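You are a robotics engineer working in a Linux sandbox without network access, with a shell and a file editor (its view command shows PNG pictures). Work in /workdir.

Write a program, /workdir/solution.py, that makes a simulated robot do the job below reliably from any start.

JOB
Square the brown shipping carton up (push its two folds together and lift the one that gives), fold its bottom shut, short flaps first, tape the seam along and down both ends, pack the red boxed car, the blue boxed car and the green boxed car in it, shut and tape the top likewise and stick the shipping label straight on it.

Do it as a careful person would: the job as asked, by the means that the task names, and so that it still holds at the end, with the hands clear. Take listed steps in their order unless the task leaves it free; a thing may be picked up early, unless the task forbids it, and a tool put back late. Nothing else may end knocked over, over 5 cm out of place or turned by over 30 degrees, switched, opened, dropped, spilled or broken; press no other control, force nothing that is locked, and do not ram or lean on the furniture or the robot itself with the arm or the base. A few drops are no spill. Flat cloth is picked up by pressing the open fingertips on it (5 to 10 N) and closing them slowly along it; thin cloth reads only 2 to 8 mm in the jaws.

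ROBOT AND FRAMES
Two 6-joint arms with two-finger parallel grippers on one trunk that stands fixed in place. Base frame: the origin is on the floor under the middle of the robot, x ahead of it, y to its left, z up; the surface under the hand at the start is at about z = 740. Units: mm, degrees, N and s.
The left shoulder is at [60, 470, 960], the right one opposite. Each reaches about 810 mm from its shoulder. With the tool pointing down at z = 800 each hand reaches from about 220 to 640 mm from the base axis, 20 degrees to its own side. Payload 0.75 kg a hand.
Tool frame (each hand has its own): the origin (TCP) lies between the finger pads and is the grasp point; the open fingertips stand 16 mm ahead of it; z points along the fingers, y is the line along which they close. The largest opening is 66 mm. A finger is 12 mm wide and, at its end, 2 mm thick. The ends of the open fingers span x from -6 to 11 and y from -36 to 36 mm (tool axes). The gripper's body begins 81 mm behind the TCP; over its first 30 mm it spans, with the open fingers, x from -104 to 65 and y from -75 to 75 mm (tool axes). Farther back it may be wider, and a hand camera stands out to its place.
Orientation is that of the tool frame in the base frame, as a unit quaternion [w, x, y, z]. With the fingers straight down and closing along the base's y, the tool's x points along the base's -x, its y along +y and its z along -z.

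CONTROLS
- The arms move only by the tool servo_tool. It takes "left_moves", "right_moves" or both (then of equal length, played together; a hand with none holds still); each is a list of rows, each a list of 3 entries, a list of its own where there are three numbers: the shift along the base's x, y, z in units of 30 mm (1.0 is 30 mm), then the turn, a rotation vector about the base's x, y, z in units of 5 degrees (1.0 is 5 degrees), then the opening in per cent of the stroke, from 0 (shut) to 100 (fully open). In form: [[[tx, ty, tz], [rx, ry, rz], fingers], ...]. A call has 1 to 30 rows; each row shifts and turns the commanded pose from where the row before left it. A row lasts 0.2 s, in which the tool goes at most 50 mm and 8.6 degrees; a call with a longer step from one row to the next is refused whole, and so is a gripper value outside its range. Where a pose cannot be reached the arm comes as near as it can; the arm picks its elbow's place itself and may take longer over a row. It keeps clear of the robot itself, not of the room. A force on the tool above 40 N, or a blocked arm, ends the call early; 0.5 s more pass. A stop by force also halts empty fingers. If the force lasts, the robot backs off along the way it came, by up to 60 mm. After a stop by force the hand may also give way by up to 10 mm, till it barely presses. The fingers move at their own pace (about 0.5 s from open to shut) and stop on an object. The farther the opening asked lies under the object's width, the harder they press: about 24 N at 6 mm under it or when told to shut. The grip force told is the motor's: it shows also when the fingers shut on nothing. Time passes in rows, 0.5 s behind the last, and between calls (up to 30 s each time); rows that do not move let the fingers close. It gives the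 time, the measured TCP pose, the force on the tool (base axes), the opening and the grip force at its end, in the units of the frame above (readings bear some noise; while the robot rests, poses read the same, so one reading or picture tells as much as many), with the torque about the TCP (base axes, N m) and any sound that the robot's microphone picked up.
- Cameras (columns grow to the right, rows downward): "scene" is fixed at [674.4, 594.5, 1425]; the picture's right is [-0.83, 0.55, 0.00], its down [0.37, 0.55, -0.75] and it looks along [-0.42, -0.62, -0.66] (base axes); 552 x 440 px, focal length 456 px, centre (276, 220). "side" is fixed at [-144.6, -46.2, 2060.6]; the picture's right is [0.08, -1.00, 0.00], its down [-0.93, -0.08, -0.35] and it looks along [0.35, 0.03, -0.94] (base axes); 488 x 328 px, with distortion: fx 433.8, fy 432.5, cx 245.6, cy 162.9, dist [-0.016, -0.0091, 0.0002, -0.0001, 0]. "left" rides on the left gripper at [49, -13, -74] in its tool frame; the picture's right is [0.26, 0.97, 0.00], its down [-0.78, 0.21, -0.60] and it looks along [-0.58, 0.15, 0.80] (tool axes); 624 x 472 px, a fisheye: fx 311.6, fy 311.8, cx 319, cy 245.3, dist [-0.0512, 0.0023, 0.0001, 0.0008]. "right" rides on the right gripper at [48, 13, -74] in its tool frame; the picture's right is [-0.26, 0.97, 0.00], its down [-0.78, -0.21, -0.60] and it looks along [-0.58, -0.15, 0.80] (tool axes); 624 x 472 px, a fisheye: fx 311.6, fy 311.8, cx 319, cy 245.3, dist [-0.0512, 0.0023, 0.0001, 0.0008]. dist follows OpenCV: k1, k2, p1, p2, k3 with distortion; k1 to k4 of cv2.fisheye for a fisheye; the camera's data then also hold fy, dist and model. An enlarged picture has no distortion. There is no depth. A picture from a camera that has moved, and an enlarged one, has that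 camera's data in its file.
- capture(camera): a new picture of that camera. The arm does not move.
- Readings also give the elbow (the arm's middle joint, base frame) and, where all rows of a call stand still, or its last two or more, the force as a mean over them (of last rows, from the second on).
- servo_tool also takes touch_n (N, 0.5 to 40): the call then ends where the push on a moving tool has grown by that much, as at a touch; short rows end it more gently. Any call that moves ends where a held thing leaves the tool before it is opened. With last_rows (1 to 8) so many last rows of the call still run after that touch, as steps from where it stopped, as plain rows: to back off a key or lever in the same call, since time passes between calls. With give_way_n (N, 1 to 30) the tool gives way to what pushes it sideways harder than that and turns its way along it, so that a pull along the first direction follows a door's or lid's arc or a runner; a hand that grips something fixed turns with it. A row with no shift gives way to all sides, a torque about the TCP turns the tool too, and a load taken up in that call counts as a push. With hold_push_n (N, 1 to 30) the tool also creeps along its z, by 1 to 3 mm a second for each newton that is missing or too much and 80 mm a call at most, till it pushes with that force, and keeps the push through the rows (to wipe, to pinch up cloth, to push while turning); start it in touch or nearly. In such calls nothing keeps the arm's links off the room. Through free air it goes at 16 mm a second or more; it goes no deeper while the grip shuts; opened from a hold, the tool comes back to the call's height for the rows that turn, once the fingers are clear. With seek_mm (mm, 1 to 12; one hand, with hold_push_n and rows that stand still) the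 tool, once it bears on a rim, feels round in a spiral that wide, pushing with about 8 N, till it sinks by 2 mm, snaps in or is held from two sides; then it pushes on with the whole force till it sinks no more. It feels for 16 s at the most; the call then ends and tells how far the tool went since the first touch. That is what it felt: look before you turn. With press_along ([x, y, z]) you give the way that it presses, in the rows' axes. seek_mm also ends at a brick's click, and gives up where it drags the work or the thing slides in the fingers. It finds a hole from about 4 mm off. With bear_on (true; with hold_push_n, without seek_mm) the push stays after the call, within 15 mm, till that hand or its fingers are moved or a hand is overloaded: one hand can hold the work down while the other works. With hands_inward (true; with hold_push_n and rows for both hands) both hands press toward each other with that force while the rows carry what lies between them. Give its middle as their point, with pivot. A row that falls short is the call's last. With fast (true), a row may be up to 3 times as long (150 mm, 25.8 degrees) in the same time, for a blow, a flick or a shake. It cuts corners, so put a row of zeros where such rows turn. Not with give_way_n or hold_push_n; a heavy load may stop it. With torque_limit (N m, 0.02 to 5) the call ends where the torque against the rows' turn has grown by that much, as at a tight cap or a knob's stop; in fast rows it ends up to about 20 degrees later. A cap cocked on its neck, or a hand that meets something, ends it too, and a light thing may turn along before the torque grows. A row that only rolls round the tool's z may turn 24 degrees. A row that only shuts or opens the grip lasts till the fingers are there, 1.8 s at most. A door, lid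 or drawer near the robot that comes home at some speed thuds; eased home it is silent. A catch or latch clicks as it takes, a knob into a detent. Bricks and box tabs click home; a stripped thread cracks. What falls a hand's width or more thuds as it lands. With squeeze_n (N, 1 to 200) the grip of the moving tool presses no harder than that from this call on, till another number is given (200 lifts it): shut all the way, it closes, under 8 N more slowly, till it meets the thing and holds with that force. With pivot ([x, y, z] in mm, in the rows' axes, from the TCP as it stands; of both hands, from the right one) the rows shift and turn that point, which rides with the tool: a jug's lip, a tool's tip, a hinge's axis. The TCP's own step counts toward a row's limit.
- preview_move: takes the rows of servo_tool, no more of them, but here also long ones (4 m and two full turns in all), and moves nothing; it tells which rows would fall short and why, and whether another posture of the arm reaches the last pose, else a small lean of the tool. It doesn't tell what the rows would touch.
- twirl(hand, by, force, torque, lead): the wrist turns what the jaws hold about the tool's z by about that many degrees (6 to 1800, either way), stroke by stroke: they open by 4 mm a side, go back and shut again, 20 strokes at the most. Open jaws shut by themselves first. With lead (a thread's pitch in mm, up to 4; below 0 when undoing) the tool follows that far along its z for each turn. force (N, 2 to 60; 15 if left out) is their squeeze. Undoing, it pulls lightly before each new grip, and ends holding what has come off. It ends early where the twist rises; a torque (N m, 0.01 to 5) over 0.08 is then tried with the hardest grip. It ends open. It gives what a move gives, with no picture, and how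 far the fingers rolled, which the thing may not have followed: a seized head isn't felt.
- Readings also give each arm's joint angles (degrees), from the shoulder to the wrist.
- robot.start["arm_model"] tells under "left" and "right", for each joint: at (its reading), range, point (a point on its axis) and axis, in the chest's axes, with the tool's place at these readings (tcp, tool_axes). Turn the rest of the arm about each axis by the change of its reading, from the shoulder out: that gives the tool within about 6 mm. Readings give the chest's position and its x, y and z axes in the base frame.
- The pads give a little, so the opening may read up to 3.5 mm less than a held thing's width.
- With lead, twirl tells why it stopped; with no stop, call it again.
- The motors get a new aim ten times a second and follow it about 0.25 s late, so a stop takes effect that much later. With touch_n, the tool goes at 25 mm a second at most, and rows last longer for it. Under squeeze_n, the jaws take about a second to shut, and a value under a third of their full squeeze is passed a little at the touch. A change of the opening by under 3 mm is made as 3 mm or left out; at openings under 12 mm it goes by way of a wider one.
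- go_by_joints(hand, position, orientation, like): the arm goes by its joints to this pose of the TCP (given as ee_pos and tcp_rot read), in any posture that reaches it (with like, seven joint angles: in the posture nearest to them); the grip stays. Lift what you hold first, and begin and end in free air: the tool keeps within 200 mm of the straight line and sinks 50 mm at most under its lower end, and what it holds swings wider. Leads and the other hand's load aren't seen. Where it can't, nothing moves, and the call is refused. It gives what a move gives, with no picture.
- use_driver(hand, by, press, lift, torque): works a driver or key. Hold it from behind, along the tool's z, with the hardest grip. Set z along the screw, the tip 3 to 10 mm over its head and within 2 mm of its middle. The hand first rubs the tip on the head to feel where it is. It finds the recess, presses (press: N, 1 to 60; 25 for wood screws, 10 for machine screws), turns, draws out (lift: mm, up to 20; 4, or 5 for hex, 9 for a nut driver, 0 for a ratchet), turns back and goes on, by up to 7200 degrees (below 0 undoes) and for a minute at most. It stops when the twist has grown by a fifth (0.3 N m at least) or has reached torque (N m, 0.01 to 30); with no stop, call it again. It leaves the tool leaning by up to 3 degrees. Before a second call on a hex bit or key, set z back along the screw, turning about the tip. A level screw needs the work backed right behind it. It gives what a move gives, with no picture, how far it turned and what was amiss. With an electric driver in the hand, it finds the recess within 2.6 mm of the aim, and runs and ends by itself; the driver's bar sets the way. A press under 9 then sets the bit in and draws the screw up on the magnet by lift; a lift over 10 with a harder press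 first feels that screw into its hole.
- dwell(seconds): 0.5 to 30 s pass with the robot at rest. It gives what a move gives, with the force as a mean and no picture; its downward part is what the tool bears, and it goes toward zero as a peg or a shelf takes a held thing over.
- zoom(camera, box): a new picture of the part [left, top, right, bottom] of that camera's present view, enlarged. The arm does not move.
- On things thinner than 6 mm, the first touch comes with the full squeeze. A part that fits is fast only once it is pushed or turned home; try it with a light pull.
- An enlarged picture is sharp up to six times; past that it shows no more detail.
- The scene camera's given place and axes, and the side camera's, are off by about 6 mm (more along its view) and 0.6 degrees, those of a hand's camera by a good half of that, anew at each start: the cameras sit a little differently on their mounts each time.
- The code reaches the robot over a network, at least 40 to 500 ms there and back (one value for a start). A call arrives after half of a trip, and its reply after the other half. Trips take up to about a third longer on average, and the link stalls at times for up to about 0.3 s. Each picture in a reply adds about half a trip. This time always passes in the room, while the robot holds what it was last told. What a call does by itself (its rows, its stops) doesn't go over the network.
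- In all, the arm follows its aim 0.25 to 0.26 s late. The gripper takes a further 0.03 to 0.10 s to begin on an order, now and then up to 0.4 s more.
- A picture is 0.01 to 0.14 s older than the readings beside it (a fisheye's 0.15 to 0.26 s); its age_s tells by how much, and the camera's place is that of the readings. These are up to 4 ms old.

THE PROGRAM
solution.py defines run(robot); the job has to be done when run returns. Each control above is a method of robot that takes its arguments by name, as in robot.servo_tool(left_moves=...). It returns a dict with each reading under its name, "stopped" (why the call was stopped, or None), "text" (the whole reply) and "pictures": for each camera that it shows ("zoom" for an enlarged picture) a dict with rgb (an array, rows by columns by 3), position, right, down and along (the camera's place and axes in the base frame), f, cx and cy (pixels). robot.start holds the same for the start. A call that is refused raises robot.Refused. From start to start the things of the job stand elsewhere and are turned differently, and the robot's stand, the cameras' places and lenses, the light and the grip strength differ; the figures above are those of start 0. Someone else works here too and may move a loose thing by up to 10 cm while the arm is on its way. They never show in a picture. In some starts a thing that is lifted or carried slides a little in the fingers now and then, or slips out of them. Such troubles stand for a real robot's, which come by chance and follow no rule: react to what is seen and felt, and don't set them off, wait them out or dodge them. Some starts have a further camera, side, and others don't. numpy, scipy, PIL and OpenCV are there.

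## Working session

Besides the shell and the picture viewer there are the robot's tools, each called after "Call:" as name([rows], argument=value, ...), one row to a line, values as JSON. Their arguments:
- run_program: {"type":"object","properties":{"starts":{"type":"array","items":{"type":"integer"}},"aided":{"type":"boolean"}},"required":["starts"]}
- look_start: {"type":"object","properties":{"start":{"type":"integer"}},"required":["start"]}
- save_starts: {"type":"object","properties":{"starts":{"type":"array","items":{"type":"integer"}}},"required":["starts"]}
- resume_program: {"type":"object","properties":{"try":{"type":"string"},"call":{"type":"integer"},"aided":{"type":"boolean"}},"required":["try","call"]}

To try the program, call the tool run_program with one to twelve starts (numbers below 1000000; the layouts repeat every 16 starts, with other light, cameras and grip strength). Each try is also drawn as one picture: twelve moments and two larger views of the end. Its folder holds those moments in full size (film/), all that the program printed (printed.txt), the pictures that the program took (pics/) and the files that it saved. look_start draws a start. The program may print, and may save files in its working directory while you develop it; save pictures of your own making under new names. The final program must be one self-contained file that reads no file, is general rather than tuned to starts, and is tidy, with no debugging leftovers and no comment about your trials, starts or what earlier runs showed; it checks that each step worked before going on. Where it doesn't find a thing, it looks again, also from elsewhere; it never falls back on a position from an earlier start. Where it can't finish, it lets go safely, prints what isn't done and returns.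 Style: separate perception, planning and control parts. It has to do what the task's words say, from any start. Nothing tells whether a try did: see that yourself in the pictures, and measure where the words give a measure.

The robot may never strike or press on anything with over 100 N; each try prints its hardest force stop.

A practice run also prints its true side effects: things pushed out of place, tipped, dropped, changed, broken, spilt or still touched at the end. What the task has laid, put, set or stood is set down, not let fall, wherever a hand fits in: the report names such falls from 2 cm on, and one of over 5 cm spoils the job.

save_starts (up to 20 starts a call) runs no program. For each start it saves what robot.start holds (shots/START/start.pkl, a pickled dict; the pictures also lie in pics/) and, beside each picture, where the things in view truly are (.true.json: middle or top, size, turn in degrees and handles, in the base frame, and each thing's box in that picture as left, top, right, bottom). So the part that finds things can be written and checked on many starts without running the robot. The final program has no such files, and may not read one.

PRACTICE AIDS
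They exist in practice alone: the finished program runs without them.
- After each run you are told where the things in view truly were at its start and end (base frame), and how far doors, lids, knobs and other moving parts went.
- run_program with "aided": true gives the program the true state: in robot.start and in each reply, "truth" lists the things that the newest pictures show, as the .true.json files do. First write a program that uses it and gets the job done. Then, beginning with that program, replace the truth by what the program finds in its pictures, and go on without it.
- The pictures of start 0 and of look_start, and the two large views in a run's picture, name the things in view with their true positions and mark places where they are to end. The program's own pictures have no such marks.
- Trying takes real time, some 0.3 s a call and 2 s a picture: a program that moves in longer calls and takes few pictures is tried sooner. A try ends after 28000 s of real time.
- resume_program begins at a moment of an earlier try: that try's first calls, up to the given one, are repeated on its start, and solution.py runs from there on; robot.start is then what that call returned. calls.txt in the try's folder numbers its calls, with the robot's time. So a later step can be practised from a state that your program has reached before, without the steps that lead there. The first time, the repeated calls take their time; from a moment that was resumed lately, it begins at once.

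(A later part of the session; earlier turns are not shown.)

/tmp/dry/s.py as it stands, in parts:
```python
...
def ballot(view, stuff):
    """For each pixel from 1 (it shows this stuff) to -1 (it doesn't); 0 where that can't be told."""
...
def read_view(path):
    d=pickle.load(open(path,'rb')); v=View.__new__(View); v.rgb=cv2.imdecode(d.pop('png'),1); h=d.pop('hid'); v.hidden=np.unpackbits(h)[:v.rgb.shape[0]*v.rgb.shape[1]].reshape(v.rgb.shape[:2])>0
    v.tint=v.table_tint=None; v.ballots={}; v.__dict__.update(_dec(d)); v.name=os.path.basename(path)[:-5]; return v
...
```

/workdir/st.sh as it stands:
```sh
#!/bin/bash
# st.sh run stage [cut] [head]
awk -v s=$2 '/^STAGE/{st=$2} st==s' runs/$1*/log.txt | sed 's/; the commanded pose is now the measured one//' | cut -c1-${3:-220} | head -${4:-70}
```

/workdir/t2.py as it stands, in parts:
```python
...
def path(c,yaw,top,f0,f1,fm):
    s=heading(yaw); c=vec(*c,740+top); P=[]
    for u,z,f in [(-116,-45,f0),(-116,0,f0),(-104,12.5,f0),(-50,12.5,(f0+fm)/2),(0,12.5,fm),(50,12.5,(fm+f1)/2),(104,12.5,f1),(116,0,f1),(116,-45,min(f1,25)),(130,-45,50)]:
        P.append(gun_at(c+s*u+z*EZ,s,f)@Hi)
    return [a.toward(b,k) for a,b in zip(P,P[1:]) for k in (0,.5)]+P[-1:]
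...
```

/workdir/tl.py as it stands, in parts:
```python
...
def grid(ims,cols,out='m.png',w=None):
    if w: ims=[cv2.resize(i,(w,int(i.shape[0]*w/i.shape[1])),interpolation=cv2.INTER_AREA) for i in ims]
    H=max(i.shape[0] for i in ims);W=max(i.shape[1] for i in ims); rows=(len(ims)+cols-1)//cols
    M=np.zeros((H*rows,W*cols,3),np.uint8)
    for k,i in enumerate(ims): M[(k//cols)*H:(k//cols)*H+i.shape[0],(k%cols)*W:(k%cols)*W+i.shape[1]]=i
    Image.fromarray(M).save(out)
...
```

View /workdir/runs/125_start95/film.png

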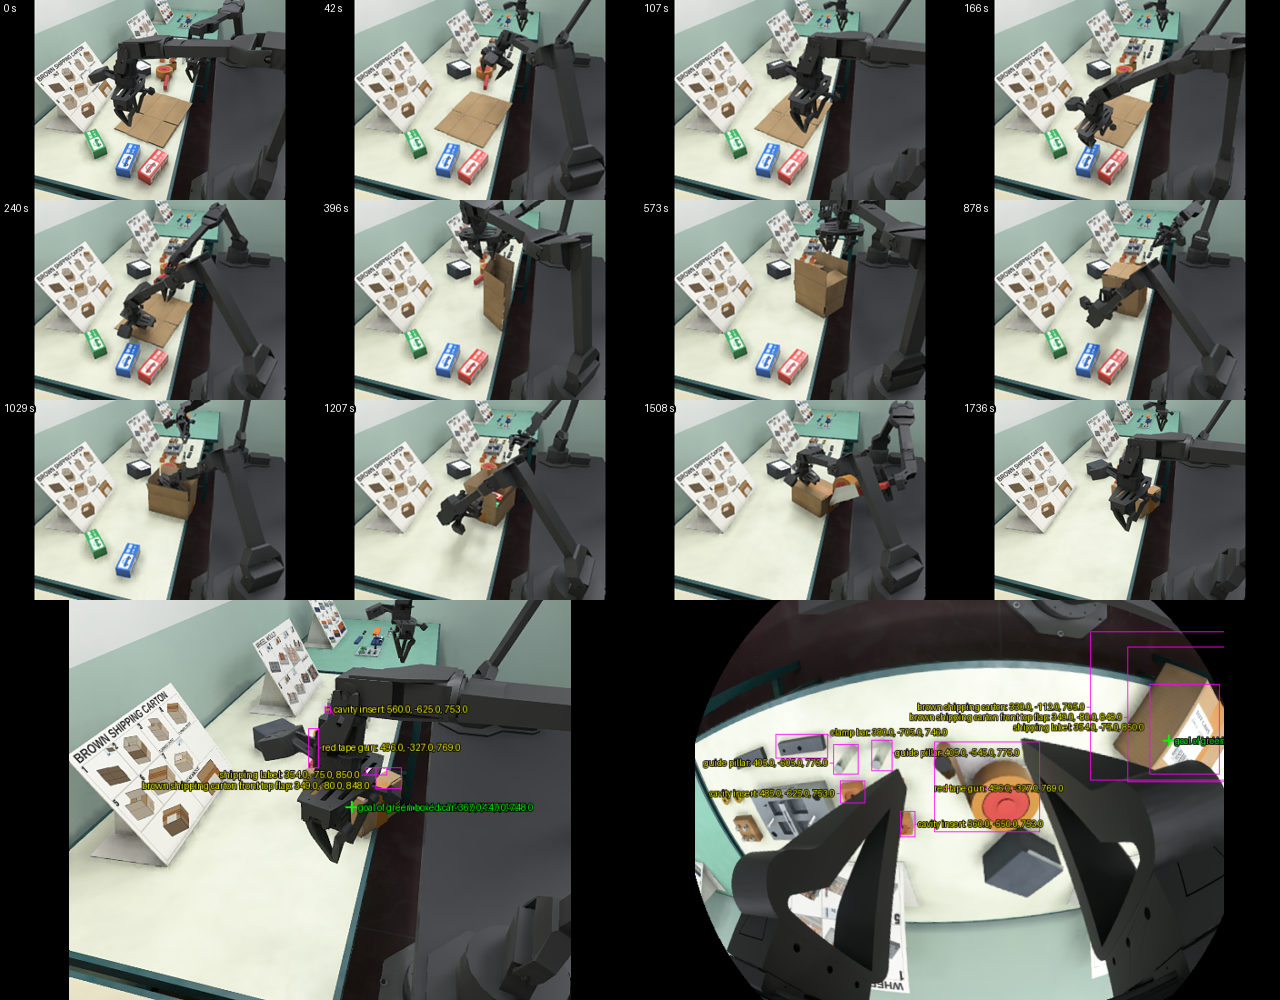

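```bash
cd /workdir && ./st.sh 125_start88 5 200 22; echo; ./st.sh 125_start94 7 200 60 | grep -v "chose\|rated"; grep -A3 "TROUBLE 111" -B6 runs/125_start94/log.txt | cut -c1-220
```

```text
STAGE 5 taping the bottom call 260 clock 689.5 cpu 158
  fit stayed tape 0263r (403,-333,740)-29 d [3.4 1.9 0.9] a0.80 err(0,0,0) 0 tilt0
   do reach_for 2214 #264 (1,1,2)
   do reach_for 2216 #268 (0,0,0)
   grip right 0 21.9 29.7N
    ! 270 servo_tool stopped in row 9 (right hand): the held thing left the tool []
  TROUBLE 270 stopped in row 9 (right hand): the held thing left the tool @ tape:2546 attempt:2139 take_gun:2573 lift:2227 perf:2974 perform:1726
   do lift 2227 #270 (0,0,0)
   grip right 25.0 25.0 0.1N
  fit stayed tape 0276r (379,-337,740)-31 d [-22.6  -3.6  -1.6] a0.79 err(0,-1,0) 0 tilt0
  fit find tape 0278r (380,-337,740)-31 d [-22.4  -3.1  -1.7] a0.83 err(0,-1,0) 0 tilt0
  fit stayed tape 0283r (380,-337,740)-31 d [ 0.  -0.3  0.3] a0.81 err(0,-1,0) 0 tilt0
   do reach_for 2214 #284 (-1,-1,-2)
   do reach_for 2216 #287 (0,1,-1)
   grip right 0 21.9 30.0N
   do lift 2227 #289 (1,2,1)
  fit carton_stayed card 0294l (356,-57,920)-32 d [ 2.7 -2.7  0.5] a0.82 
   do run_tape 2601 #295 (3,2,-1)
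  chose best_slopes [115 27] 9
  fit in_hand tape 0301l,0302r (552,-150,1020)155 d [ 1.5  1.1 -2.5  1.6] a0.67 err(30,7,-16) -2 tilt87
  chose best_slopes [115 27] 12
   do roll 2606 #304 (1,0,3) (1,0,1)

STAGE 7 packing the red car call 430 clock 983.0 cpu 195
  fit find red 0432l (265,328,762)94 d [-0.1  0.3  0.1] a0.68 err(-6,-1,0) 1 tilt0
  fit stayed red 0435l (266,326,762)94 d [ 1.1 -2.2 -0.3] a0.92 err(-5,-3,0) 1 tilt0
   do reach_for 2214 #436 (-1,-1,0)
   do reach_for 2216 #437 (0,0,0)
   grip left 34 53.2 25.2N
   do lift 2227 #439 (1,-1,2)
  fit in_hand red 0440l (265,325,859)94 d [-1.7  2.4  5.2] a0.48 err(-3,-5,0) -0 tilt10
  fit carton_stayed card 0446r (384,-14,848)6 d [1.8 3.5 0.1] a0.89 
   do stow_car 2756 #447 (0,1,0)
  fit in_hand red 0448l (443,-17,850)94 d [-3.8  3.5  4.6] a0.30 err(3,-3,2) -1 tilt40
  TROUBLE 448 the red car slips in the fingers @ run:3057 pack:2673 pack_car:2741 stow_car:2758 check_hold:2751
   do set_down 2237 #455 (0,-2,1)
   do set_down 2245 #457 (0,-2,2)
  vote in_carton card 0461l 1.00
  vote in_carton red 0461l -1.00
  fit find red 0463l (264,329,762)94 d [-1.5  2.7  0.3] a0.61 err(-6,-1,0) 0 tilt0
  fit stayed red 0465l (266,327,762)94 d [ 1.3 -2.  -0.2] a0.92 err(-5,-3,0) -0 tilt0
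   do reach_for 2214 #466 (-1,0,0)
   do reach_for 2216 #468 (1,-1,-1)
   grip left 34 54.0 25.1N
   do lift 2227 #470 (0,0,1)
  fit in_hand red 0471l (265,327,856)94 d [ 1.1 -0.2  7. ] a0.50 err(-3,-3,0) -1 tilt10
  fit carton_stayed card 0476r (383,-14,848)6 d [1.3 2.9 0.1] a0.88 
   do stow_car 2756 #477 (1,1,-1)
  fit in_hand red 0480l (443,-11,851)96 d [-0.7  3.   1.3] a0.19 err(0,1,7) 2 tilt40
  TROUBLE 480 the red car slips in the fingers @ run:3057 pack:2673 pack_car:2741 stow_car:2758 check_hold:2751
   do set_down 2237 #485 (1,-1,-1)
   do set_down 2245 #487 (0,-1,0)
  vote in_carton card 0491l 1.00
  vote in_carton red 0491l -1.00
  fit find red 0493l (263,330,762)94 d [-2.   2.1  0.1] a0.61 err(-5,-1,0) 1 tilt0
  fit stayed red 0495l (264,328,762)94 d [ 1.  -1.9 -0.2] a0.92 err(-4,-3,0) 1 tilt0
   do reach_for 2214 #496 (1,1,0)
   do reach_for 2216 #498 (0,0,0)
   grip left 34 54.0 25.0N
   do lift 2227 #500 (0,2,-2)
  fit in_hand red 0501l (264,327,860)94 d [ 0.4 -0.3  5.6] a0.48 err(-4,-4,-1) -0 tilt10
  fit carton_stayed card 0507r (384,-14,848)6 d [1.9 3.5 0.1] a0.88 
   do stow_car 2756 #508 (0,0,1)
  fit in_hand red 0509l (444,-13,846)94 d [-0.9  0.8  5.4] a0.33 err(3,-2,2) -1 tilt40
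   do stow_car 2759 #510 (1,2,-5)
   grip left 66.0 66.0 0.1N
   do stow_car 2765 #513 (1,0,2) (-1,0,2)
  vote in_carton card 0515l 0.49
  vote in_carton red 0515l -0.45
  rated push_folds (363,109,740)-102 7 16 4
   do push_folds 2369 #89 (0,0,1)/(0,1,2) (0,1,0)/(1,2,1)
   do push_folds 2371 #94 (-2,-1,-2)/(0,0,-1) (-2,-1,-2)/(0,-1,0)
   do push_folds 2377 #95 (-1,-1,0)/(-1,-1,-2)
   do push_folds 2380 #104 (-1,-1,0)/(0,3,2) (-2,-1,-1)/(-2,-1,1) (0,0,0)/(-1,1,1) (0,0,0)/(1,3,3) (0,0,0)/(1,8,7) (-2,-3,0)/(-3,15,7)
   do push_folds 2386 #111 (-3,-4,0)/(-4,14,6) (-3,-4,0)/(-5,4,2) (-3,-4,-1)/(-4,-1,-3) (-3,-2,0)/(-2,-2,-2) (-2,0,0)/(-1,0,0) (-3,-1,0)/(-1,2,1) (-2,5,0)/(2,1,-1)
  TROUBLE 111 its folds do not give @ _run_code:88 <module>:74 run:3057 square_up:2292 push_folds:2387
  carton 0115l,0117r (296,52,746)-102 d (0,3,0) (0,0,0,0) skew88 a0.82 | lw=2 err(-22,-68) 1
  CK call 118
  chose drag_flat_carton (348,38,749)-102 4
```

```bash
cd /workdir && cat src/m_look.py; cat tv.py | head -20
```

```text
# ---------------------------------------------------------------- looking: what stands where

Thing = namedtuple("Thing", "shape height yaws side distance boxes")
CARS = {f"{colour} car": colour for colour in ("red", "blue", "green")}
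THINGS = {"gun": Thing(GUN, TABLE, range(0, 360, 8), "right", 280, gun_boxes),
          "feeder": Thing(FEEDER, LABEL_HEIGHT, range(-160, -19, 8), "right", 200, feeder_boxes),
          **{name: Thing(car_shape(colour), TABLE + CAR[2] / 2, range(0, 180, 10), "left", 200, car_boxes)
             for name, colour in CARS.items()}}
SURE, FLOOR_PER_CAR = 0.42, 0.28


def within(a, b, mm, degrees):
    return bool(np.all(np.less(a.gap(b), (mm, degrees))))


class Watch:
    """Keeps track of the things on the table by looking at them, and tells the rig what is in its way."""

    def __init__(self, rig):
        self.rig = rig
        self.places = {}
        self.carton = self.former = None
        self.square = False
        start = [rig.view(camera, picture) for camera, picture in rig.robot.start["pictures"].items()]
        self.fixed = [view.camera for view in start if view.camera not in SIDES]
        self.views = start

    def note(self, name, frame, boxes=None):
        self.places[name] = frame
        self.rig.things.update({f"{name} {part}": box for part, box in (boxes or THINGS[name].boxes)(frame).items()})

    def forget(self, name):
        self.rig.things = {key: box for key, box in self.rig.things.items() if not key.startswith(name)}

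    def look_from(self, side, target, distance, elevation=60.0, unlike=(), toward=None):
        """A picture of a target by a hand's camera, from another bearing than the pictures in unlike; [] if none."""
        rig, bearings = self.rig, [yaw_of(view.pose.p - target) for view in unlike]
        posture = view_posture(rig.room(side), rig.arms[side].posture, target, distance, elevation, bearings, toward)
        if posture is None:
            return []
        rig.go(side, posture)
        return [rig.look(side)]

    def overview(self):
        """Pictures of the whole table, by the fixed cameras and by each empty hand from high up."""
        views = []
        for side, arm in self.rig.arms.items():
            if not len(arm.burden):
                for across in (60, 330):
                    views += self.look_from(side, vec(450, -across * SIDE[side], TABLE), 380, 70)
                self.rig.park(side)
        return views + [self.rig.look(camera) for camera in self.fixed]

    def survey(self):
        """Find the flat carton, calibrate both arms on it, and spot all other things."""
        rig = self.rig
        for side in SIDES:
            rig.swing(side, rest_joints(side))
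        for attempt in range(3):
            self.views = (self.overview() if attempt else self.views) + [rig.look(camera) for camera in self.fixed]
            if self.calibrate(spot(self.views, FLAT_CARTON, TABLE, range(-135, -44, 5))):
                break
        else:
            raise Trouble("the flat carton is not found")
        self.views += self.overview()
        self.note("leaflet", find_leaflet(self.views[-6:]).frame, leaflet_boxes)
        for name in THINGS:
            self.note(name, self.spot(name, self.views))

    def spot(self, name, views, near=None):
        """Roughly where a thing is; the gun's handle is as red as a car."""
        thing, gun = THINGS[name], self.places.get("gun")
        taken = [gun.at(x, 0, 0) for x in (-130, -60, 34)] if name == "red car" else []
        return spot(views, thing.shape, thing.height, thing.yaws, near, taken)

    def calibrate(self, flat):
        """Sight the flat carton from many postures; true if enough of the sightings agree."""
        rig, shots = self.rig, []
        errors = {side: ArmErrors(side) for side in SIDES}
        for side, arm in rig.arms.items():
            known = len(shots)
            for posture in survey_postures(side, flat, 9):
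                rig.travel(side, posture)
                view = rig.look(side)
                self.views.append(view)
                sighting = sight_flat_carton(view, flat, 45 if len(shots) < known + 3 else 25)
                if sighting:
                    shots.append((side, view.joints, view.mount, sighting))
                    if len(shots) <= known + 3:
                        flat, errors, _ = calibrate_arms(shots, flat, errors)
                        arm.recalibrate(errors[side])
            rig.travel(side, rest_joints(side))
        if not shots:
            return False
        flat, errors, misfits = calibrate_arms(shots, flat, errors)
        agreeing = [shot[0] for shot, misfit in zip(shots, misfits) if misfit < 6]
        if min(map(agreeing.count, SIDES)) < 6:
            errors = {side: ArmErrors(side) for side in SIDES}
        for side, arm in rig.arms.items():
            arm.recalibrate(errors[side])
        for view in self.views:
            if view.camera in SIDES:
                view.pose = errors[view.camera].camera(view)
        self.know(lying_tube(flat, FLAT_ANGLE))
        return min(map(agreeing.count, SIDES)) >= 6

    def find(self, name):
        """Look at a thing from close by; where it isn't seen, search for it, from elsewhere too."""
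        thing, views = THINGS[name], []
        for attempt in range(6):
            place = self.places[name]
            if attempt == 3:
                views, place = [], self.spot(name, self.overview())
            views += self.look_from(thing.side, place.p, thing.distance * (1 + 0.25 * len(views)), 62, views)
            fit = fit_on_table(views, thing.shape, place)
            if fit.agreement < SURE + 0.1 and views:
                rough = self.spot(name, views, place.p)
                fit = max(fit, fit_on_table(views, thing.shape, rough), key=lambda each: each.agreement)
            if fit.agreement > SURE:
                self.note(name, fit.frame)
                if within(fit.frame, place, 40, 180):
                    return fit.frame
        raise Trouble(f"the {name} is not found")

    def stayed(self, name):
        """Whether a thing lies about where it did, as the hand that is about to take it sees it."""
        thing, place = THINGS[name], self.places[name]
        fit = fit_on_table([self.rig.look(thing.side)], thing.shape, place, (6, 6, 4))
        if fit.agreement < SURE - 0.1 or not within(fit.frame, place, 8, 6):
            return False
        self.note(name, place.toward(fit.frame, 0.6))
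        return True

    def in_hand(self, side, shape, held, pivot, spread, views):
        """A thing's frame in the tool's, as pictures show it; None if they don't."""
        tool = self.rig.arms[side].pose
        fit = fit_held(views, shape, tool @ held, pivot, spread)
        return tool.inv() @ fit.frame if fit.agreement > SURE - 0.1 else None

    def know(self, carton):
        self.former, self.carton = None, carton
        self.rig.things["carton"] = carton_box(carton)

    def expect(self, carton):
        """Note what the carton should be like after a step, and what it is like if the step fails."""
        former = self.carton
        self.know(carton)
        if not within(former.rim, carton.rim, 20, 10) or abs(former.skew - carton.skew) > 15:
            self.former = former

    def see_carton(self):
        """Look at the carton from two sides, and from more where that leaves doubt."""
        sides, views = [side for side, arm in self.rig.arms.items() if not len(arm.burden)], []
        for _ in range(3):
            for side in (sides * 2)[:2]:
                views += self.look_from(side, self.carton.rim.at(0, 0, -40), 340, 52, views)
            for guess in filter(None, (self.carton, self.former)):
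                carton, agreement = (fit_carton if self.square else fit_tube)(views, best_shift(views, guess))
                if carton.skew > 81:
                    carton = sighted_flat(views, carton)
                if carton and agreement > SURE + 0.1:
                    self.know(carton)
                    self.views = views
                    return
        raise Trouble("the carton is not found as expected")

    def carton_moved(self):
        """Look at the carton anew; true if it no longer stands where it did."""
        before = self.carton
        self.see_carton()
        return not within(self.carton.rim, before.rim, 8, 3)

    def carton_stayed(self, views):
        """Whether the carton stands where it did, by pictures from the hands that are about to touch it."""
        rim, *build = self.carton
        burdens = np.concatenate([placed(arm.pose, arm.burden) for arm in self.rig.arms.values()])
        fit = fit_on_table([view.without(burdens) for view in views], carton_shape(*build), rim)
        return fit.agreement > SURE - 0.1 and within(fit.frame, rim, 14, 6)

    def taped(self):
        """Whether tape shows along the seam and down both ends."""
        for side, (points, outward) in zip(("left", "left", "right"), tape_patches(self.carton.rim)):
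            middle = points.mean(0)
            if not facing_views(self.views, middle, outward):
                self.views += self.look_from(side, middle, 250, 45, toward=yaw_of(outward))
            if mean_vote(facing_views(self.views, middle, outward), "tape", points) < -0.1:
                return False
        return True

    def in_carton(self, name):
        """Whether a car's colour shows in the carton or, as glare may pale it, enough of the floor is covered."""
        rim = self.carton.rim
        views = self.look_from("left", rim.at(0, 0, -50), 300, 85)
        floor = rim.at(lattice(range(-95, 96, 5), range(-68, 69, 4), [FLOOR + CAR[2] - rim.p[2]]))
        cars = (1 - mean_vote(views, "card", floor)) / 2 / FLOOR_PER_CAR
        return bool(views) and (mean_vote(views, CARS[name], floor) > -0.9 or cars > list(CARS).index(name) + 0.5)

    def label_lies(self, seat):
        """Whether the label is seen on its seat, and straight."""
        views = []
        for _ in range(2):
            views += self.look_from("left", seat.p, 250, 70, views)
            fit = fit_on_table(views, LABEL, seat)
            if fit.agreement > SURE - 0.1 and within(fit.frame, seat, 25, 8):
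                return True
        return False
"""tv.py run:call ... : pictures taken after taping, with the patches' votes"""
from tl import *
ims=[]
for a in sys.argv[1:]:
    run,n=a.split(':'); n=int(n); fs=[f for f in sorted(glob.glob(f'runs/{run}*/v*.view')) if n<=int(os.path.basename(f)[1:5])<n+6][:3]; V=[read_view(f) for f in fs]
    later=[f for f in sorted(glob.glob(f'runs/{run}*/v*.view')) if int(os.path.basename(f)[1:5])>n+2]; rim=read_view(later[0]).extra['carton'].rim if later else V[0].extra['carton'].rim
    print(a,[v.name for v in V],[[round(mean_vote(facing_views([v],P.mean(0),o),'tape',P),2) for v in V] for P,o in tape_patches(rim)])
    for v in V:
        c=v.pixels(rim.at(0,0,-20)); im=cv2.getRectSubPix(v.rgb,(300,260),tuple(map(float,c))); im=cv2.resize(im,None,fx=1.5,fy=1.5,interpolation=cv2.INTER_CUBIC); im=(255*(im/255)**.8).astype(np.uint8); cv2.putText(im,run[-2:]+v.name,(3,12),0,.45,(255,255,0)); ims.append(im)
grid(ims,4)
```

```bash
cd /workdir && cat src/c_perc.py; sed -n 1,140p src/d_shape.py
```

```text
# ---------------------------------------------------------------- perception: colours and edges

TABLE = 740.0
LONG, SHORT, TALL = 200.0, 145.0, 106.0
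LONG_FLAP, SHORT_FLAP = 73.0, 70.0
USUAL_TABLE = vec(-0.02, -0.11)
# Each stuff's tint against the table's: its direction, the strengths at which it begins and is sure, its scatter.
STUFFS = {"card": (-42, 0.09, 0.19, 0.55), "tape": (-52, 0.33, 0.45, 0.35), "red": (3, 0.17, 0.4, 0.45),
          "blue": (124, 0.25, 0.45, 0.35), "green": (-153, 0.22, 0.42, 0.3), "paper": (90, 0.025, 0.075, 0.6),
          "dark": (105, 0.03, 0.1, 0.7)}
PRINTED = ("red", "blue", "green", "paper")


def sample(image, pixels):
    """Bilinear look-up of an array of pixels."""
    grid = np.asarray(pixels, np.float32)
    flat = grid if grid.ndim == 3 else grid.reshape(1, -1, 2)
    out = cv2.remap(image, flat[..., 0], flat[..., 1], cv2.INTER_LINEAR, borderMode=cv2.BORDER_REPLICATE)
    return out.reshape(grid.shape[:-1] + image.shape[2:])


def tint_of(rgb):
    """Red and blue against green, as logarithms."""
    return np.log((rgb[..., ::2] + 8) / (rgb[..., 1:2] + 8))


def table_tint(view):
    """The tint in which a camera shows the bare table."""
    rgb, seen = plan_view(view, cv2.blur(view.rgb.astype(np.float32), (3, 3)), Pose((0, 0, TABLE)),
                          np.arange(260, 640, 5.0), np.arange(-520, 520, 5.0))
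    light = rgb[seen].max(1)
    tints = tint_of(rgb[seen])[(light > 0.6 * np.percentile(light, 90)) & (light < 253)]
    likely = np.exp(-((tints - USUAL_TABLE) ** 2).sum(1) / (2 * 0.12 ** 2))
    near = cdist(tints[::len(tints) // 300 + 1], tints) < 0.03
    return np.median(tints[near[(near @ likely).argmax()]], axis=0)


def colours(view):
    """Each pixel's brightness against the table's, and its tint less the table's."""
    if view.tint is None:
        rgb = cv2.GaussianBlur(view.rgb.astype(np.float32), (0, 0), 0.7)
        view.tint = (tint_of(rgb) - view.table_tint).astype(np.float32)
        light = rgb.max(-1)
        bare = light[(np.linalg.norm(view.tint, axis=-1) < 0.05) & (light > 70)]
        view.light = light / np.float32(np.median(bare) if len(bare) > 2000 else 200)
    return view.light, view.tint


def ramp(values, low, high):
    return np.clip((values - low) / (high - low), 0, 1)


def ballot(view, stuff):
    """For each pixel from 1 (it shows this stuff) to -1 (it doesn't); 0 where that can't be told."""
    if stuff not in view.ballots:
        light, tint = colours(view)
        direction, faint, full, spread = STUFFS[stuff]
        along = tint @ heading(direction)[:2].astype(np.float32)
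        across = np.abs(tint @ heading(direction + 90)[:2].astype(np.float32))
        share = ramp(along, faint, full) * ramp(spread * along + 0.03 - across, -0.04, 0.04)
        if stuff == "paper":
            share *= ramp(light, 0.6, 0.8)
        if stuff == "dark":
            share *= ramp(light, 0.85, 0.65)
        if stuff in PRINTED:
            share = np.maximum(share, ndimage.binary_erosion(ndimage.binary_fill_holes(share > 0.5), iterations=2))
        view.ballots[stuff] = ((2 * share - 1) * ramp(light, 0.06, 0.16) * ~view.hidden).astype(np.float32)
    return view.ballots[stuff]


def plan_view(view, image, frame, xs, ys):
    """An image resampled onto the x-y plane of a frame (rows along x), and where the camera sees it."""
    X, Y = np.meshgrid(xs, ys, indexing="ij")
    points = frame.at(np.stack([X, Y, 0 * X], -1))
    pixels = view.pixels(points)
    seen = view.inside(pixels) & (view.pose.local(points)[..., 2] > 0) & (sample(np.float32(view.hidden), pixels) == 0)
    return sample(image, pixels), seen


def edge_normals(view, pose, points, tangents, outward):
    """Pixels of edge points and the outward normals of the edges in the picture."""
    pixels = view.pixels(points, pose)
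    along = view.pixels(points + tangents, pose) - pixels
    normals = np.stack([along[:, 1], -along[:, 0]], -1)
    normals /= np.maximum(np.linalg.norm(normals, axis=1, keepdims=True), 1e-9)
    sign = ((view.pixels(points + outward, pose) - pixels) * normals).sum(1)
    return pixels, normals * np.where(sign < 0, -1, 1)[:, None]


def find_card_edges(view, pixels, normals, reach):
    """Where card ends against a light ground, searched along the normals."""
    light, tint = colours(view)
    warmth = tint[..., 0] - tint[..., 1]
    steps = np.arange(-reach - 4, reach + 4.01, 0.5)
    probes = pixels[:, None] + normals[:, None] * steps[None, :, None]
    warm, bright = sample(warmth, probes), sample(light, probes)
    fall = (warm[:, 4:-12] - warm[:, 12:-4]) * (bright[:, 16:] > 0.7 * bright[:, :-16])
    rows, best = np.arange(len(pixels)), fall.argmax(1)
    window = warm[rows[:, None], best[:, None] + np.arange(17)]
    level = (window[:, :8].max(1) + window[:, -1]) / 2
    above = window - level[:, None]
    crossing = (above[:, :-1] >= 0) & (above[:, 1:] < 0)
    k = np.where(crossing, np.abs(np.arange(16) - 7.5), 99).argmin(1)
    share = above[rows, k] / np.maximum(above[rows, k] - above[rows, k + 1], 1e-6)
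    found = pixels + normals * (steps[best + k] + 0.5 * share)[:, None]
    good = (crossing.any(1) & (fall[rows, best] > 0.13) & (best > 0) & (best < fall.shape[1] - 1)
            & (window[:, :8].max(1) > 0.18) & view.inside(found, 6))
    return found, good


# ---------------------------------------------------------------- perception: the flat carton

def flat_outline():
    """Upper and lower rim points, tangents and normals of the flat carton, in its own frame."""
    left, right, lift = -LONG / 2, LONG / 2 + SHORT, 5.0
    long_v, short_v = TALL / 2 + LONG_FLAP + 0.4, TALL / 2 + SHORT_FLAP + 0.2
    edges = [((left - 0.4, -48), (left - 0.4, 48), (-1, 0)), ((right + 0.3, -48), (right + 0.3, 48), (1, 0))]
    for s in (-1, 1):
        edges += [((left + 3.1, 58 * s), (left + 3.1, 118 * s), (-1, 0)),
                  ((right - 3.3, 58 * s), (right - 3.3, 118 * s), (1, 0)),
                  ((left + 8, long_v * s), (right - 7, long_v * s), (0, s))]
    rims, tangents, normals = [], [], []
    for a, b, normal in edges:
        a, b = vec(*a), vec(*b)
        for u, v in np.linspace(a, b, int(np.linalg.norm(b - a) / 6) + 1):
            on_end = normal[0] == 0
            upper_v = np.sign(v) * short_v if on_end and u < left + SHORT else v
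            lower_v = np.sign(v) * short_v if on_end and u > LONG / 2 else v
            rims.append([(u, upper_v, 9.5 + 3.3 * min(1, (u - left) / SHORT)),
                         (u, lower_v, 0.3 + lift * max(0, (u - LONG / 2) / SHORT))])
            tangents.append(np.append(unit(b - a), 0))
            normals.append((*normal, 0))
    return np.array(rims), np.array(tangents), np.array(normals, float)


FLAT_OUTLINE = flat_outline()


def moved_camera(pose, values):
    return Pose(pose.p + values[:3], from_rotvec(values[3:]) @ pose.R)


def sight_flat_carton(view, frame, doubt):
    """The camera's pose in the flat carton's frame, with a weight matrix; None if the outline won't fit."""
    rims, tangents, outward = FLAT_OUTLINE
    camera = frame.inv() @ view.pose
    values = np.zeros(6)
    for reach in [r for r in (45, 25, 12) if r <= 2 * doubt] + [6, 4, 4]:
        pose, scale = moved_camera(camera, values), max(0.5, reach / 6.5)
        pixels, normals = edge_normals(view, pose, rims[:, 0], tangents, outward)
        lower = view.pixels(rims[:, 1], pose)
        outer = ((lower - pixels) * normals).sum(1) > 0
        found, good = find_card_edges(view, np.where(outer[:, None], lower, pixels), normals, reach)
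        if good.sum() < 50:
            return None
        points = np.where(outer[:, None], rims[:, 1], rims[:, 0])[good]

        def misfit(x):
            across = ((view.pixels(points, moved_camera(camera, x)) - found[good]) * normals[good]).sum(1)
            return np.append(across, x / vec(30, 30, 30, 10, 10, 10) * scale)

        fit = least_squares(misfit, values, loss="cauchy", f_scale=scale, max_nfev=25)
        values = fit.x
    close = np.abs(fit.fun[:-6]) < 1.0
    sides = {tuple(n) for n in outward[good][close] if (outward[good][close] == n).all(1).sum() >= 8}
    if close.sum() < 60 or close.mean() < 0.7 or len(sides) < 3:
        return None
    weight = np.linalg.cholesky(fit.jac[:-6].T @ fit.jac[:-6] + 1e-6 * np.eye(6)).T / 3
    return moved_camera(camera, values), weight


def sighting_misfit(sighting, frame, camera):
    seen, weight = sighting
    camera = frame.inv() @ camera
    return weight @ np.append(camera.p - seen.p, to_rotvec(camera.R @ seen.R.T))


def place_flat_carton(sightings, frame):
    """The flat carton's frame that best suits pairs of a sighting and the camera's pose."""
    def misfit(x):
        return np.concatenate([sighting_misfit(sighting, slid(frame, x), camera) for sighting, camera in sightings])

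    return slid(frame, least_squares(misfit, np.zeros(3), loss="soft_l1", f_scale=2.0).x)


def calibrate_arms(shots, frame, errors):
    """Both arms' errors and the carton's frame that explain the sightings; also each one's misfit.

    A shot is (side, joint readings, camera in the tool's frame, sighting)."""
    spread = np.tile(ArmErrors.SPREAD, 2)

    def unpack(x):
        values = (x[3:] * spread).reshape(2, -1)
        return (frame @ nudge(vec(x[0], x[1], 0, 0, 0, x[2])),
                {side: ArmErrors(side, v) for side, v in zip(SIDES, values)})

    def misfit(x):
        carton, arms = unpack(x)
        return np.concatenate([x[3:], x[:3] / 100] + [
            sighting_misfit(sighting, carton, arms[side].tool(joints) @ mount @ arms[side].mount)
            for side, joints, mount, sighting in shots])

    start = np.concatenate([np.zeros(3)] + [errors[side].values / ArmErrors.SPREAD for side in SIDES])
    fit = least_squares(misfit, start, max_nfev=6)
    fit = least_squares(misfit, fit.x, loss="soft_l1", f_scale=2.0, max_nfev=8)
    return (*unpack(fit.x), np.linalg.norm(fit.fun[len(start):].reshape(-1, 6), axis=1))


# ---------------------------------------------------------------- perception: fitting shapes to pictures
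#
# A shape is a list of parts, painted in turn; a part is a set of flat faces of one stuff.

RING = 24
Part = namedtuple("Part", "stuff rings weight", defaults=[1.0])
Fit = namedtuple("Fit", "frame values agreement")


def ring(corners):
    """Points round a face, close enough to follow the bends of a fisheye."""
    corners = np.asarray(corners, float)
    return np.linspace(corners, np.roll(corners, -1, 0), RING // len(corners), endpoint=False, axis=1).reshape(-1, 3)


def sheet(low, high, z):
    return ring([(low[0], low[1], z), (high[0], low[1], z), (high[0], high[1], z), (low[0], high[1], z)])[None]


def disc(x, y, z, radius):
    return np.array([vec(x, y, z) + radius * heading(a) for a in np.arange(RING) * 360 / RING])[None]


def prism(top, depth, sides=4):
    """A face and the walls that hang under it."""
    upper = top[0, ::RING // sides]
    return np.concatenate([top, [ring([a, b, b - depth * EZ, a - depth * EZ])
                                 for a, b in zip(upper, np.roll(upper, 1, 0))]])


def painted(view, shape, frame, border=0):
    """Which part, counted from 1, each pixel shows within a window of the picture; and that window."""
    outlines = [view.pixels(frame.at(part.rings)) for part in shape]
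    every = np.concatenate(outlines).reshape(-1, 2)
    low = np.clip(every.min(0) - 1 - border, 0, view.size - 1).astype(int)
    high = np.clip(every.max(0) + 2 + border, low + 1, view.size).astype(int)
    canvas = np.zeros((high - low)[::-1], np.uint8)
    for number, faces in enumerate(outlines, 1):
        for face in np.int32(np.clip(faces - low, -2000, 2000) * 16):
            cv2.fillPoly(canvas, [face], number, cv2.LINE_8, 4)
    return canvas, np.s_[low[1]:high[1], low[0]:high[0]]


def support(views, shape, frame):
    """The sum of the votes of all pixels that a shape covers."""
    total = 0.0
    for view in views:
        canvas, window = painted(view, shape, frame)
        total += sum(part.weight * float(ballot(view, part.stuff)[window][canvas == number].sum())
                     for number, part in enumerate(shape, 1))
    return total


def agreement(views, shape, frame):
    """How well the pictures bear out a shape's outline: 1 where all agrees, 0 where nothing does."""
    votes, count = 0.0, 150.0
    for view in views:
        canvas, window = painted(view, shape, frame, 8)
        for stuff in {part.stuff for part in shape}:
            own = np.isin(canvas, [n for n, part in enumerate(shape, 1) if part.stuff == stuff])
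            depth = ndimage.distance_transform_edt(own) - ndimage.distance_transform_edt(~own)
            band = (np.abs(depth) > 1.2) & (np.abs(depth) < 4.5) & own.any()
            cast = ballot(view, stuff)[window]
            inner, outer = cast[band & own], cast[band & ~own]
            told = min(np.abs(inner).sum(), np.abs(outer).sum())
            if told > 0:
                votes += told * (inner.sum() / np.abs(inner).sum() - outer.sum() / np.abs(outer).sum()) / 2
                count += told
    return votes / count


def mean_vote(views, stuff, points):
    """From 1 where all points show a stuff to -1 where none does; 0 where they aren't seen."""
    shown = [view.pixels(points) for view in views]
    votes = [sample(ballot(view, stuff), pixels) * view.inside(pixels) for view, pixels in zip(views, shown)]
    return float(np.sum(votes) / (np.abs(votes).sum() + 1))


def facing_views(views, point, outward):
    return [view for view in views if unit(view.pose.p - point) @ outward > 0.3]


def fit_shape(views, model, spread):
    """The values, near zero, for which the shape and frame that model gives suit the pictures best."""
    spread = np.asarray(spread, float)

    def cost(x):
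        return 3 * x @ x - support(views, *model(x * spread))

    x = np.zeros(len(spread))
    for step in (1.0, -0.4, 0.15):
        simplex = x + step * np.eye(len(x) + 1, len(x), -1)
        x = minimize(cost, x, method="Nelder-Mead", options=dict(
            initial_simplex=simplex, xatol=abs(step) / 12, fatol=np.inf, maxfev=70 * len(x))).x
    shape, frame = model(x * spread)
    return Fit(frame, x * spread, agreement(views, shape, frame))


def slid(frame, values):
    """A frame shifted on the table and turned about its upright."""
    return Pose(frame.p + vec(values[0], values[1], 0), rot_z(values[2]) @ frame.R)


def fit_on_table(views, shape, frame, spread=(10, 10, 6)):
    return fit_shape(views, lambda values: (shape, slid(frame, values)), spread)


def fit_held(views, shape, frame, pivot, spread):
    """Fit a thing that may have shifted and turned about a point of its own; a spread of 0 rules that motion out."""
    free = np.eye(6)[np.flatnonzero(spread)]
    return fit_shape(views, lambda values: (shape, frame @ Pose(pivot) @ nudge(values @ free) @ Pose(-pivot)),
                     free @ spread)


def spot(views, shape, height, yaws, near=None, taken=()):
    """Rough frame of a shape whose origin is at this height: on the table or near a point, but not at taken ones."""
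    cell = 5.0
    xs, ys = np.arange(0, 950, cell), np.arange(-700, 700, cell)
    reach = int(max(np.hypot(*part.rings.T[:2]).max() for part in shape) / cell) + 6
    plans = []
    for part in shape:
        votes, told = np.zeros((2, len(xs), len(ys)), np.float32)
        level = Pose((0, 0, height + (part.rings[..., 2].min() + part.rings[..., 2].max()) / 2))
        for view in views:
            plan, seen = plan_view(view, ballot(view, part.stuff), level, xs, ys)
            votes += plan * seen
            told += np.abs(plan) * seen
        plans.append(votes / (told + 0.3))
    X, Y = np.meshgrid(xs, ys, indexing="ij")
    allowed = (X > 150) & (np.abs(Y) < 560) if near is None else np.hypot(X - near[0], Y - near[1]) < 160
    for point in taken:
        allowed &= np.hypot(X - point[0], Y - point[1]) > 70
    best = (-np.inf, None)
    for yaw in yaws:
        canvas, score = np.zeros((2 * reach + 1,) * 2, np.uint8), 0.0
        for number, part in enumerate(shape, 1):
            for face in part.rings @ rot_z(yaw).T:
                cv2.fillPoly(canvas, [np.int32((face[:, 1::-1] / cell + reach) * 16)], number, cv2.LINE_8, 4)
```

```bash
cd /workdir && cat tl.py; grep -n "def car_shape" -A12 src/d_shape.py; cat > /tmp/c1.py <<'E'
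import sys; sys.path.insert(0,'/workdir')
from tl import *
ims=[]
for n in ('0440','0448','0480','0515'):
    v=read_view(glob.glob(f'runs/125_start94/v{n}left.view')[0]); ims.append(v.rgb)
for n in ('0440','0448','0480','0515'):
    v=read_view(glob.glob(f'runs/125_start94/v{n}left.view')[0]); ims.append(np.repeat(np.uint8((ballot(v,'red')+1)*127)[...,None],3,2))
grid([cv2.resize(i,None,fx=.6,fy=.6,interpolation=cv2.INTER_AREA) for i in ims],4)
E
python3 /tmp/c1.py; grep -h "fit in_hand \(red\|blue\|green\)" runs/11[2-9]*/log.txt runs/12*/log.txt | awk '{for(i=1;i<=NF;i++) if($i ~ /^a[0-9-]/) print $3, substr($i,2)}' | sort -k2 -n | head -30 | tr '\n' ';'
```

```text
import sys,glob,os,json
exec(''.join(open(f).read() for f in sorted(glob.glob('/workdir/src/[a-z]_*.py')))+open('/workdir/src/dev.py').read())
def rectify(v, frame, xr, yr, scale=2):
    xs=np.arange(xr[0],xr[1],1/scale); ys=np.arange(yr[1],yr[0],-1/scale)
    X,Y=np.meshgrid(xs,ys); P=frame.at(np.stack([X,Y,0*X],-1))
    px=v.pixels(P).astype(np.float32)
    return cv2.remap(v.rgb,px[...,0],px[...,1],cv2.INTER_CUBIC)
def grid(ims,cols,out='m.png',w=None):
    if w: ims=[cv2.resize(i,(w,int(i.shape[0]*w/i.shape[1])),interpolation=cv2.INTER_AREA) for i in ims]
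    H=max(i.shape[0] for i in ims);W=max(i.shape[1] for i in ims); rows=(len(ims)+cols-1)//cols
    M=np.zeros((H*rows,W*cols,3),np.uint8)
    for k,i in enumerate(ims): M[(k//cols)*H:(k//cols)*H+i.shape[0],(k%cols)*W:(k%cols)*W+i.shape[1]]=i
    Image.fromarray(M).save(out)
def ruled(v,F,xr,yr,scale,step=10,gamma=1):
    im=rectify(v,F,xr,yr,scale); im=(255*(im/255)**gamma).astype(np.uint8); o=im.copy()
    for x in range(int(np.ceil(xr[0]/step))*step,xr[1],step):
        X=int((x-xr[0])*scale); cv2.line(o,(X,0),(X,9999),(255,0,0) if x==0 else (0,255,255),1)
    for y in range(int(np.ceil(yr[0]/step))*step,yr[1],step):
        Y=int((yr[1]-y)*scale); cv2.line(o,(0,Y),(9999,Y),(255,0,0) if y==0 else (0,255,255),1)
    im=cv2.addWeighted(im,.75,o,.25,0)
    for x in range(int(np.ceil(xr[0]/step/2))*step*2,xr[1],step*2): cv2.putText(im,str(x),(int((x-xr[0])*scale),10),0,.35,(255,255,0))
    for y in range(int(np.ceil(yr[0]/step/2))*step*2,yr[1],step*2): cv2.putText(im,str(y),(0,int((yr[1]-y)*scale)),0,.35,(255,255,0))
    return im
def last(): return sorted(glob.glob('/workdir/runs/*'))[-1]+'/'
def layout(d):
    L=pickle.load(open(d+'/layout.pkl','rb')); L['C']=_dec(L['C']); L['V']={os.path.basename(f)[:-5]:read_view(f) for f in sorted(glob.glob(d+'/*.view'))}
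    W={}
    for n,v in L['V'].items():
        if v.table_tint is None: v.table_tint=W[v.camera]=W[v.camera] if v.camera in W else table_tint(v)
    return L
def tpose(t): return Pose(t['centre'],rot_z(t['yaw']))
def tgun(t):
    c,h=vec(*t['centre']),vec(*t['handles'][0]); R=rot_z(t['yaw']); return Pose((c+h)/2-R@vec(-47,8.5,29),R)

def overlay(v,shape,frame,bal=None,crop=True,size=300):
    im=v.rgb.copy() if bal is None else cv2.cvtColor((127+127*ballot(v,bal)).astype(np.uint8),cv2.COLOR_GRAY2RGB); K=3
    im=cv2.resize(im,None,fx=K,fy=K,interpolation=cv2.INTER_CUBIC); A=[]
    for part in shape:
        for px in v.pixels(frame.at(part.rings)): cv2.polylines(im,[np.int32((px+.5)*K)],True,(255,0,255),1,cv2.LINE_AA); A.append(px)
    if crop:
        A=np.concatenate(A).clip(0,v.size); c=(A.min(0)+A.max(0))/2; h=max(np.ptp(A,axis=0).max()/2+15,30)
        im=cv2.getRectSubPix(im,(int(2*h*K),)*2,tuple(map(float,c*K))); im=cv2.resize(im,(size,size),interpolation=cv2.INTER_AREA)
    return im
169:def car_shape(colour, size=CAR):
170-    faces = prism(sheet(-size / 2, size / 2, size[2] / 2), size[2])
171-    return [Part(colour, faces[1:]), Part(colour, faces[:1], 2.0)]
172-
173-
174-def find_leaflet(views):
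175-    frames = [Pose((x, y, TABLE), rot_z(yaw)) for x in range(520, 880, 45) for y in range(-240, 241, 60)
176-              for yaw in (-115, -90, -65)]
177-    return fit_on_table(views, LEAFLET, max(frames, key=lambda frame: support(views, LEAFLET, frame)), (30, 30, 12))
178-
179-
180-# ---------------------------------------------------------------- perception: the standing carton
181-#
red 0.19;green 0.29;red 0.30;blue 0.32;red 0.33;red 0.34;red 0.34;red 0.37;red 0.42;blue 0.45;blue 0.45;blue 0.46;blue 0.46;green 0.46;green 0.46;red 0.46;red 0.48;red 0.48;blue 0.49;blue 0.50;red 0.50;green 0.54;green 0.54;red 0.54;blue 0.55;red 0.55;blue 0.56;red 0.56;blue 0.57;green 0.57;
```

View /workdir/m.png

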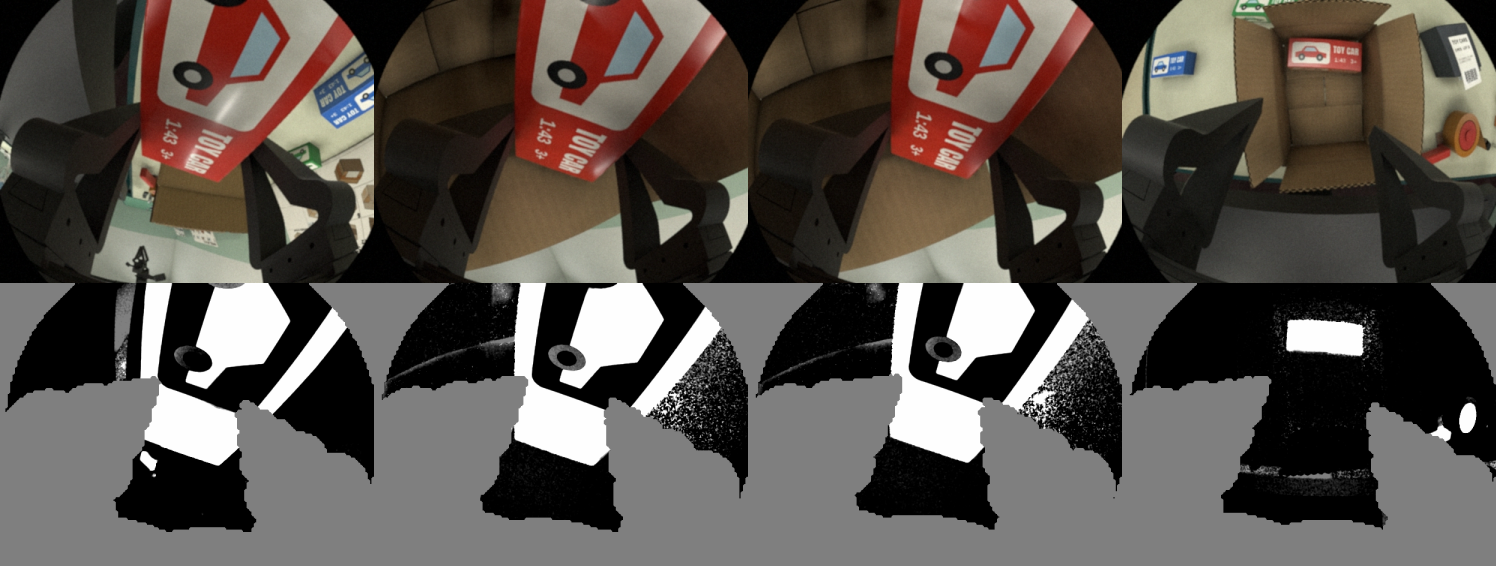

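```bash
cd /workdir && grep -H -B1 "TROUBLE.*slips in" runs/1[01]*/log.txt runs/12*/log.txt | grep "fit in_hand" | sed 's/runs.//; s/.log.txt-//' | cut -c1-150; echo; grep -H "fit in_hand \(red\|blue\|green\)" runs/11[2-9]*/log.txt runs/12*/log.txt | grep " a0\.[0-4]" | sed 's/runs.//; s/.log.txt://' | cut -c1-150
```

```text
112_start41  fit in_hand blue 0485l (322,10,847)80 d [15.  -4.5 -2.9] a0.56 err(3,16,1) -2 tilt32
122_start80  fit in_hand blue 0499l (336,286,846)94 d [-0.1 -4.  17.6] a0.32 err(-2,-4,-15) 0 tilt0
122_start84  fit in_hand green 0523l (531,324,843)120 d [ 0.7 -4.5 19.8] a0.29 err(-1,-3,-17) 1 tilt0
125_start94  fit in_hand red 0448l (443,-17,850)94 d [-3.8  3.5  4.6] a0.30 err(3,-3,2) -1 tilt40
125_start94  fit in_hand red 0480l (443,-11,851)96 d [-0.7  3.   1.3] a0.19 err(0,1,7) 2 tilt40

115_start51  fit in_hand blue 0469l (385,-46,846)159 d [-1.3 -0.6  7.3] a0.49 err(1,-2,1) 2 tilt42
115_start52  fit in_hand red 0447l (464,8,851)84 d [-0.5  2.1 -1.3] a0.34 err(0,-1,2) 1 tilt31
115_start60  fit in_hand red 0416l (238,246,856)-83 d [ 0.4 -0.9  0.7] a0.46 err(-2,2,0) 1 tilt8
115_start60  fit in_hand red 0428l (441,-24,847)83 d [-0.6 -0.5  0.7] a0.42 err(0,-4,0) 1 tilt23
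117_start70  fit in_hand red 0409l (458,2,855)85 d [-2.3  2.1 -5.2] a0.34 err(-3,0,7) 3 tilt31
122_start80  fit in_hand blue 0499l (336,286,846)94 d [-0.1 -4.  17.6] a0.32 err(-2,-4,-15) 0 tilt0
122_start81  fit in_hand red 0433l (441,-17,854)99 d [-3.1  2.8 -5.6] a0.37 err(-2,-4,5) 3 tilt31
122_start83  fit in_hand blue 0444l (347,363,860)172 d [-4.   1.6  2.7] a0.45 err(-1,-1,0) 1 tilt9
122_start83  fit in_hand blue 0450l (384,-42,849)156 d [-2.1  1.4  2.8] a0.46 err(2,-2,0) 1 tilt40
122_start84  fit in_hand green 0523l (531,324,843)120 d [ 0.7 -4.5 19.8] a0.29 err(-1,-3,-17) 1 tilt0
125_start92  fit in_hand blue 0454l (471,176,858)88 d [4.2 2.  4.6] a0.46 err(1,0,1) -2 tilt9
125_start92  fit in_hand blue 0463l (309,-31,846)103 d [1.7 0.3 4. ] a0.45 err(-1,-1,0) -1 tilt22
125_start92  fit in_hand green 0485l (444,309,856)144 d [1.6 0.2 5.1] a0.46 err(3,-2,0) -2 tilt11
125_start92  fit in_hand green 0491l (371,-22,837)100 d [0.5 0.4 5.9] a0.46 err(0,-3,0) -2 tilt11
125_start94  fit in_hand red 0440l (265,325,859)94 d [-1.7  2.4  5.2] a0.48 err(-3,-5,0) -0 tilt10
125_start94  fit in_hand red 0448l (443,-17,850)94 d [-3.8  3.5  4.6] a0.30 err(3,-3,2) -1 tilt40
125_start94  fit in_hand red 0480l (443,-11,851)96 d [-0.7  3.   1.3] a0.19 err(0,1,7) 2 tilt40
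125_start94  fit in_hand red 0501l (264,327,860)94 d [ 0.4 -0.3  5.6] a0.48 err(-4,-4,-1) -0 tilt10
125_start94  fit in_hand red 0509l (444,-13,846)94 d [-0.9  0.8  5.4] a0.33 err(3,-2,2) -1 tilt40
```

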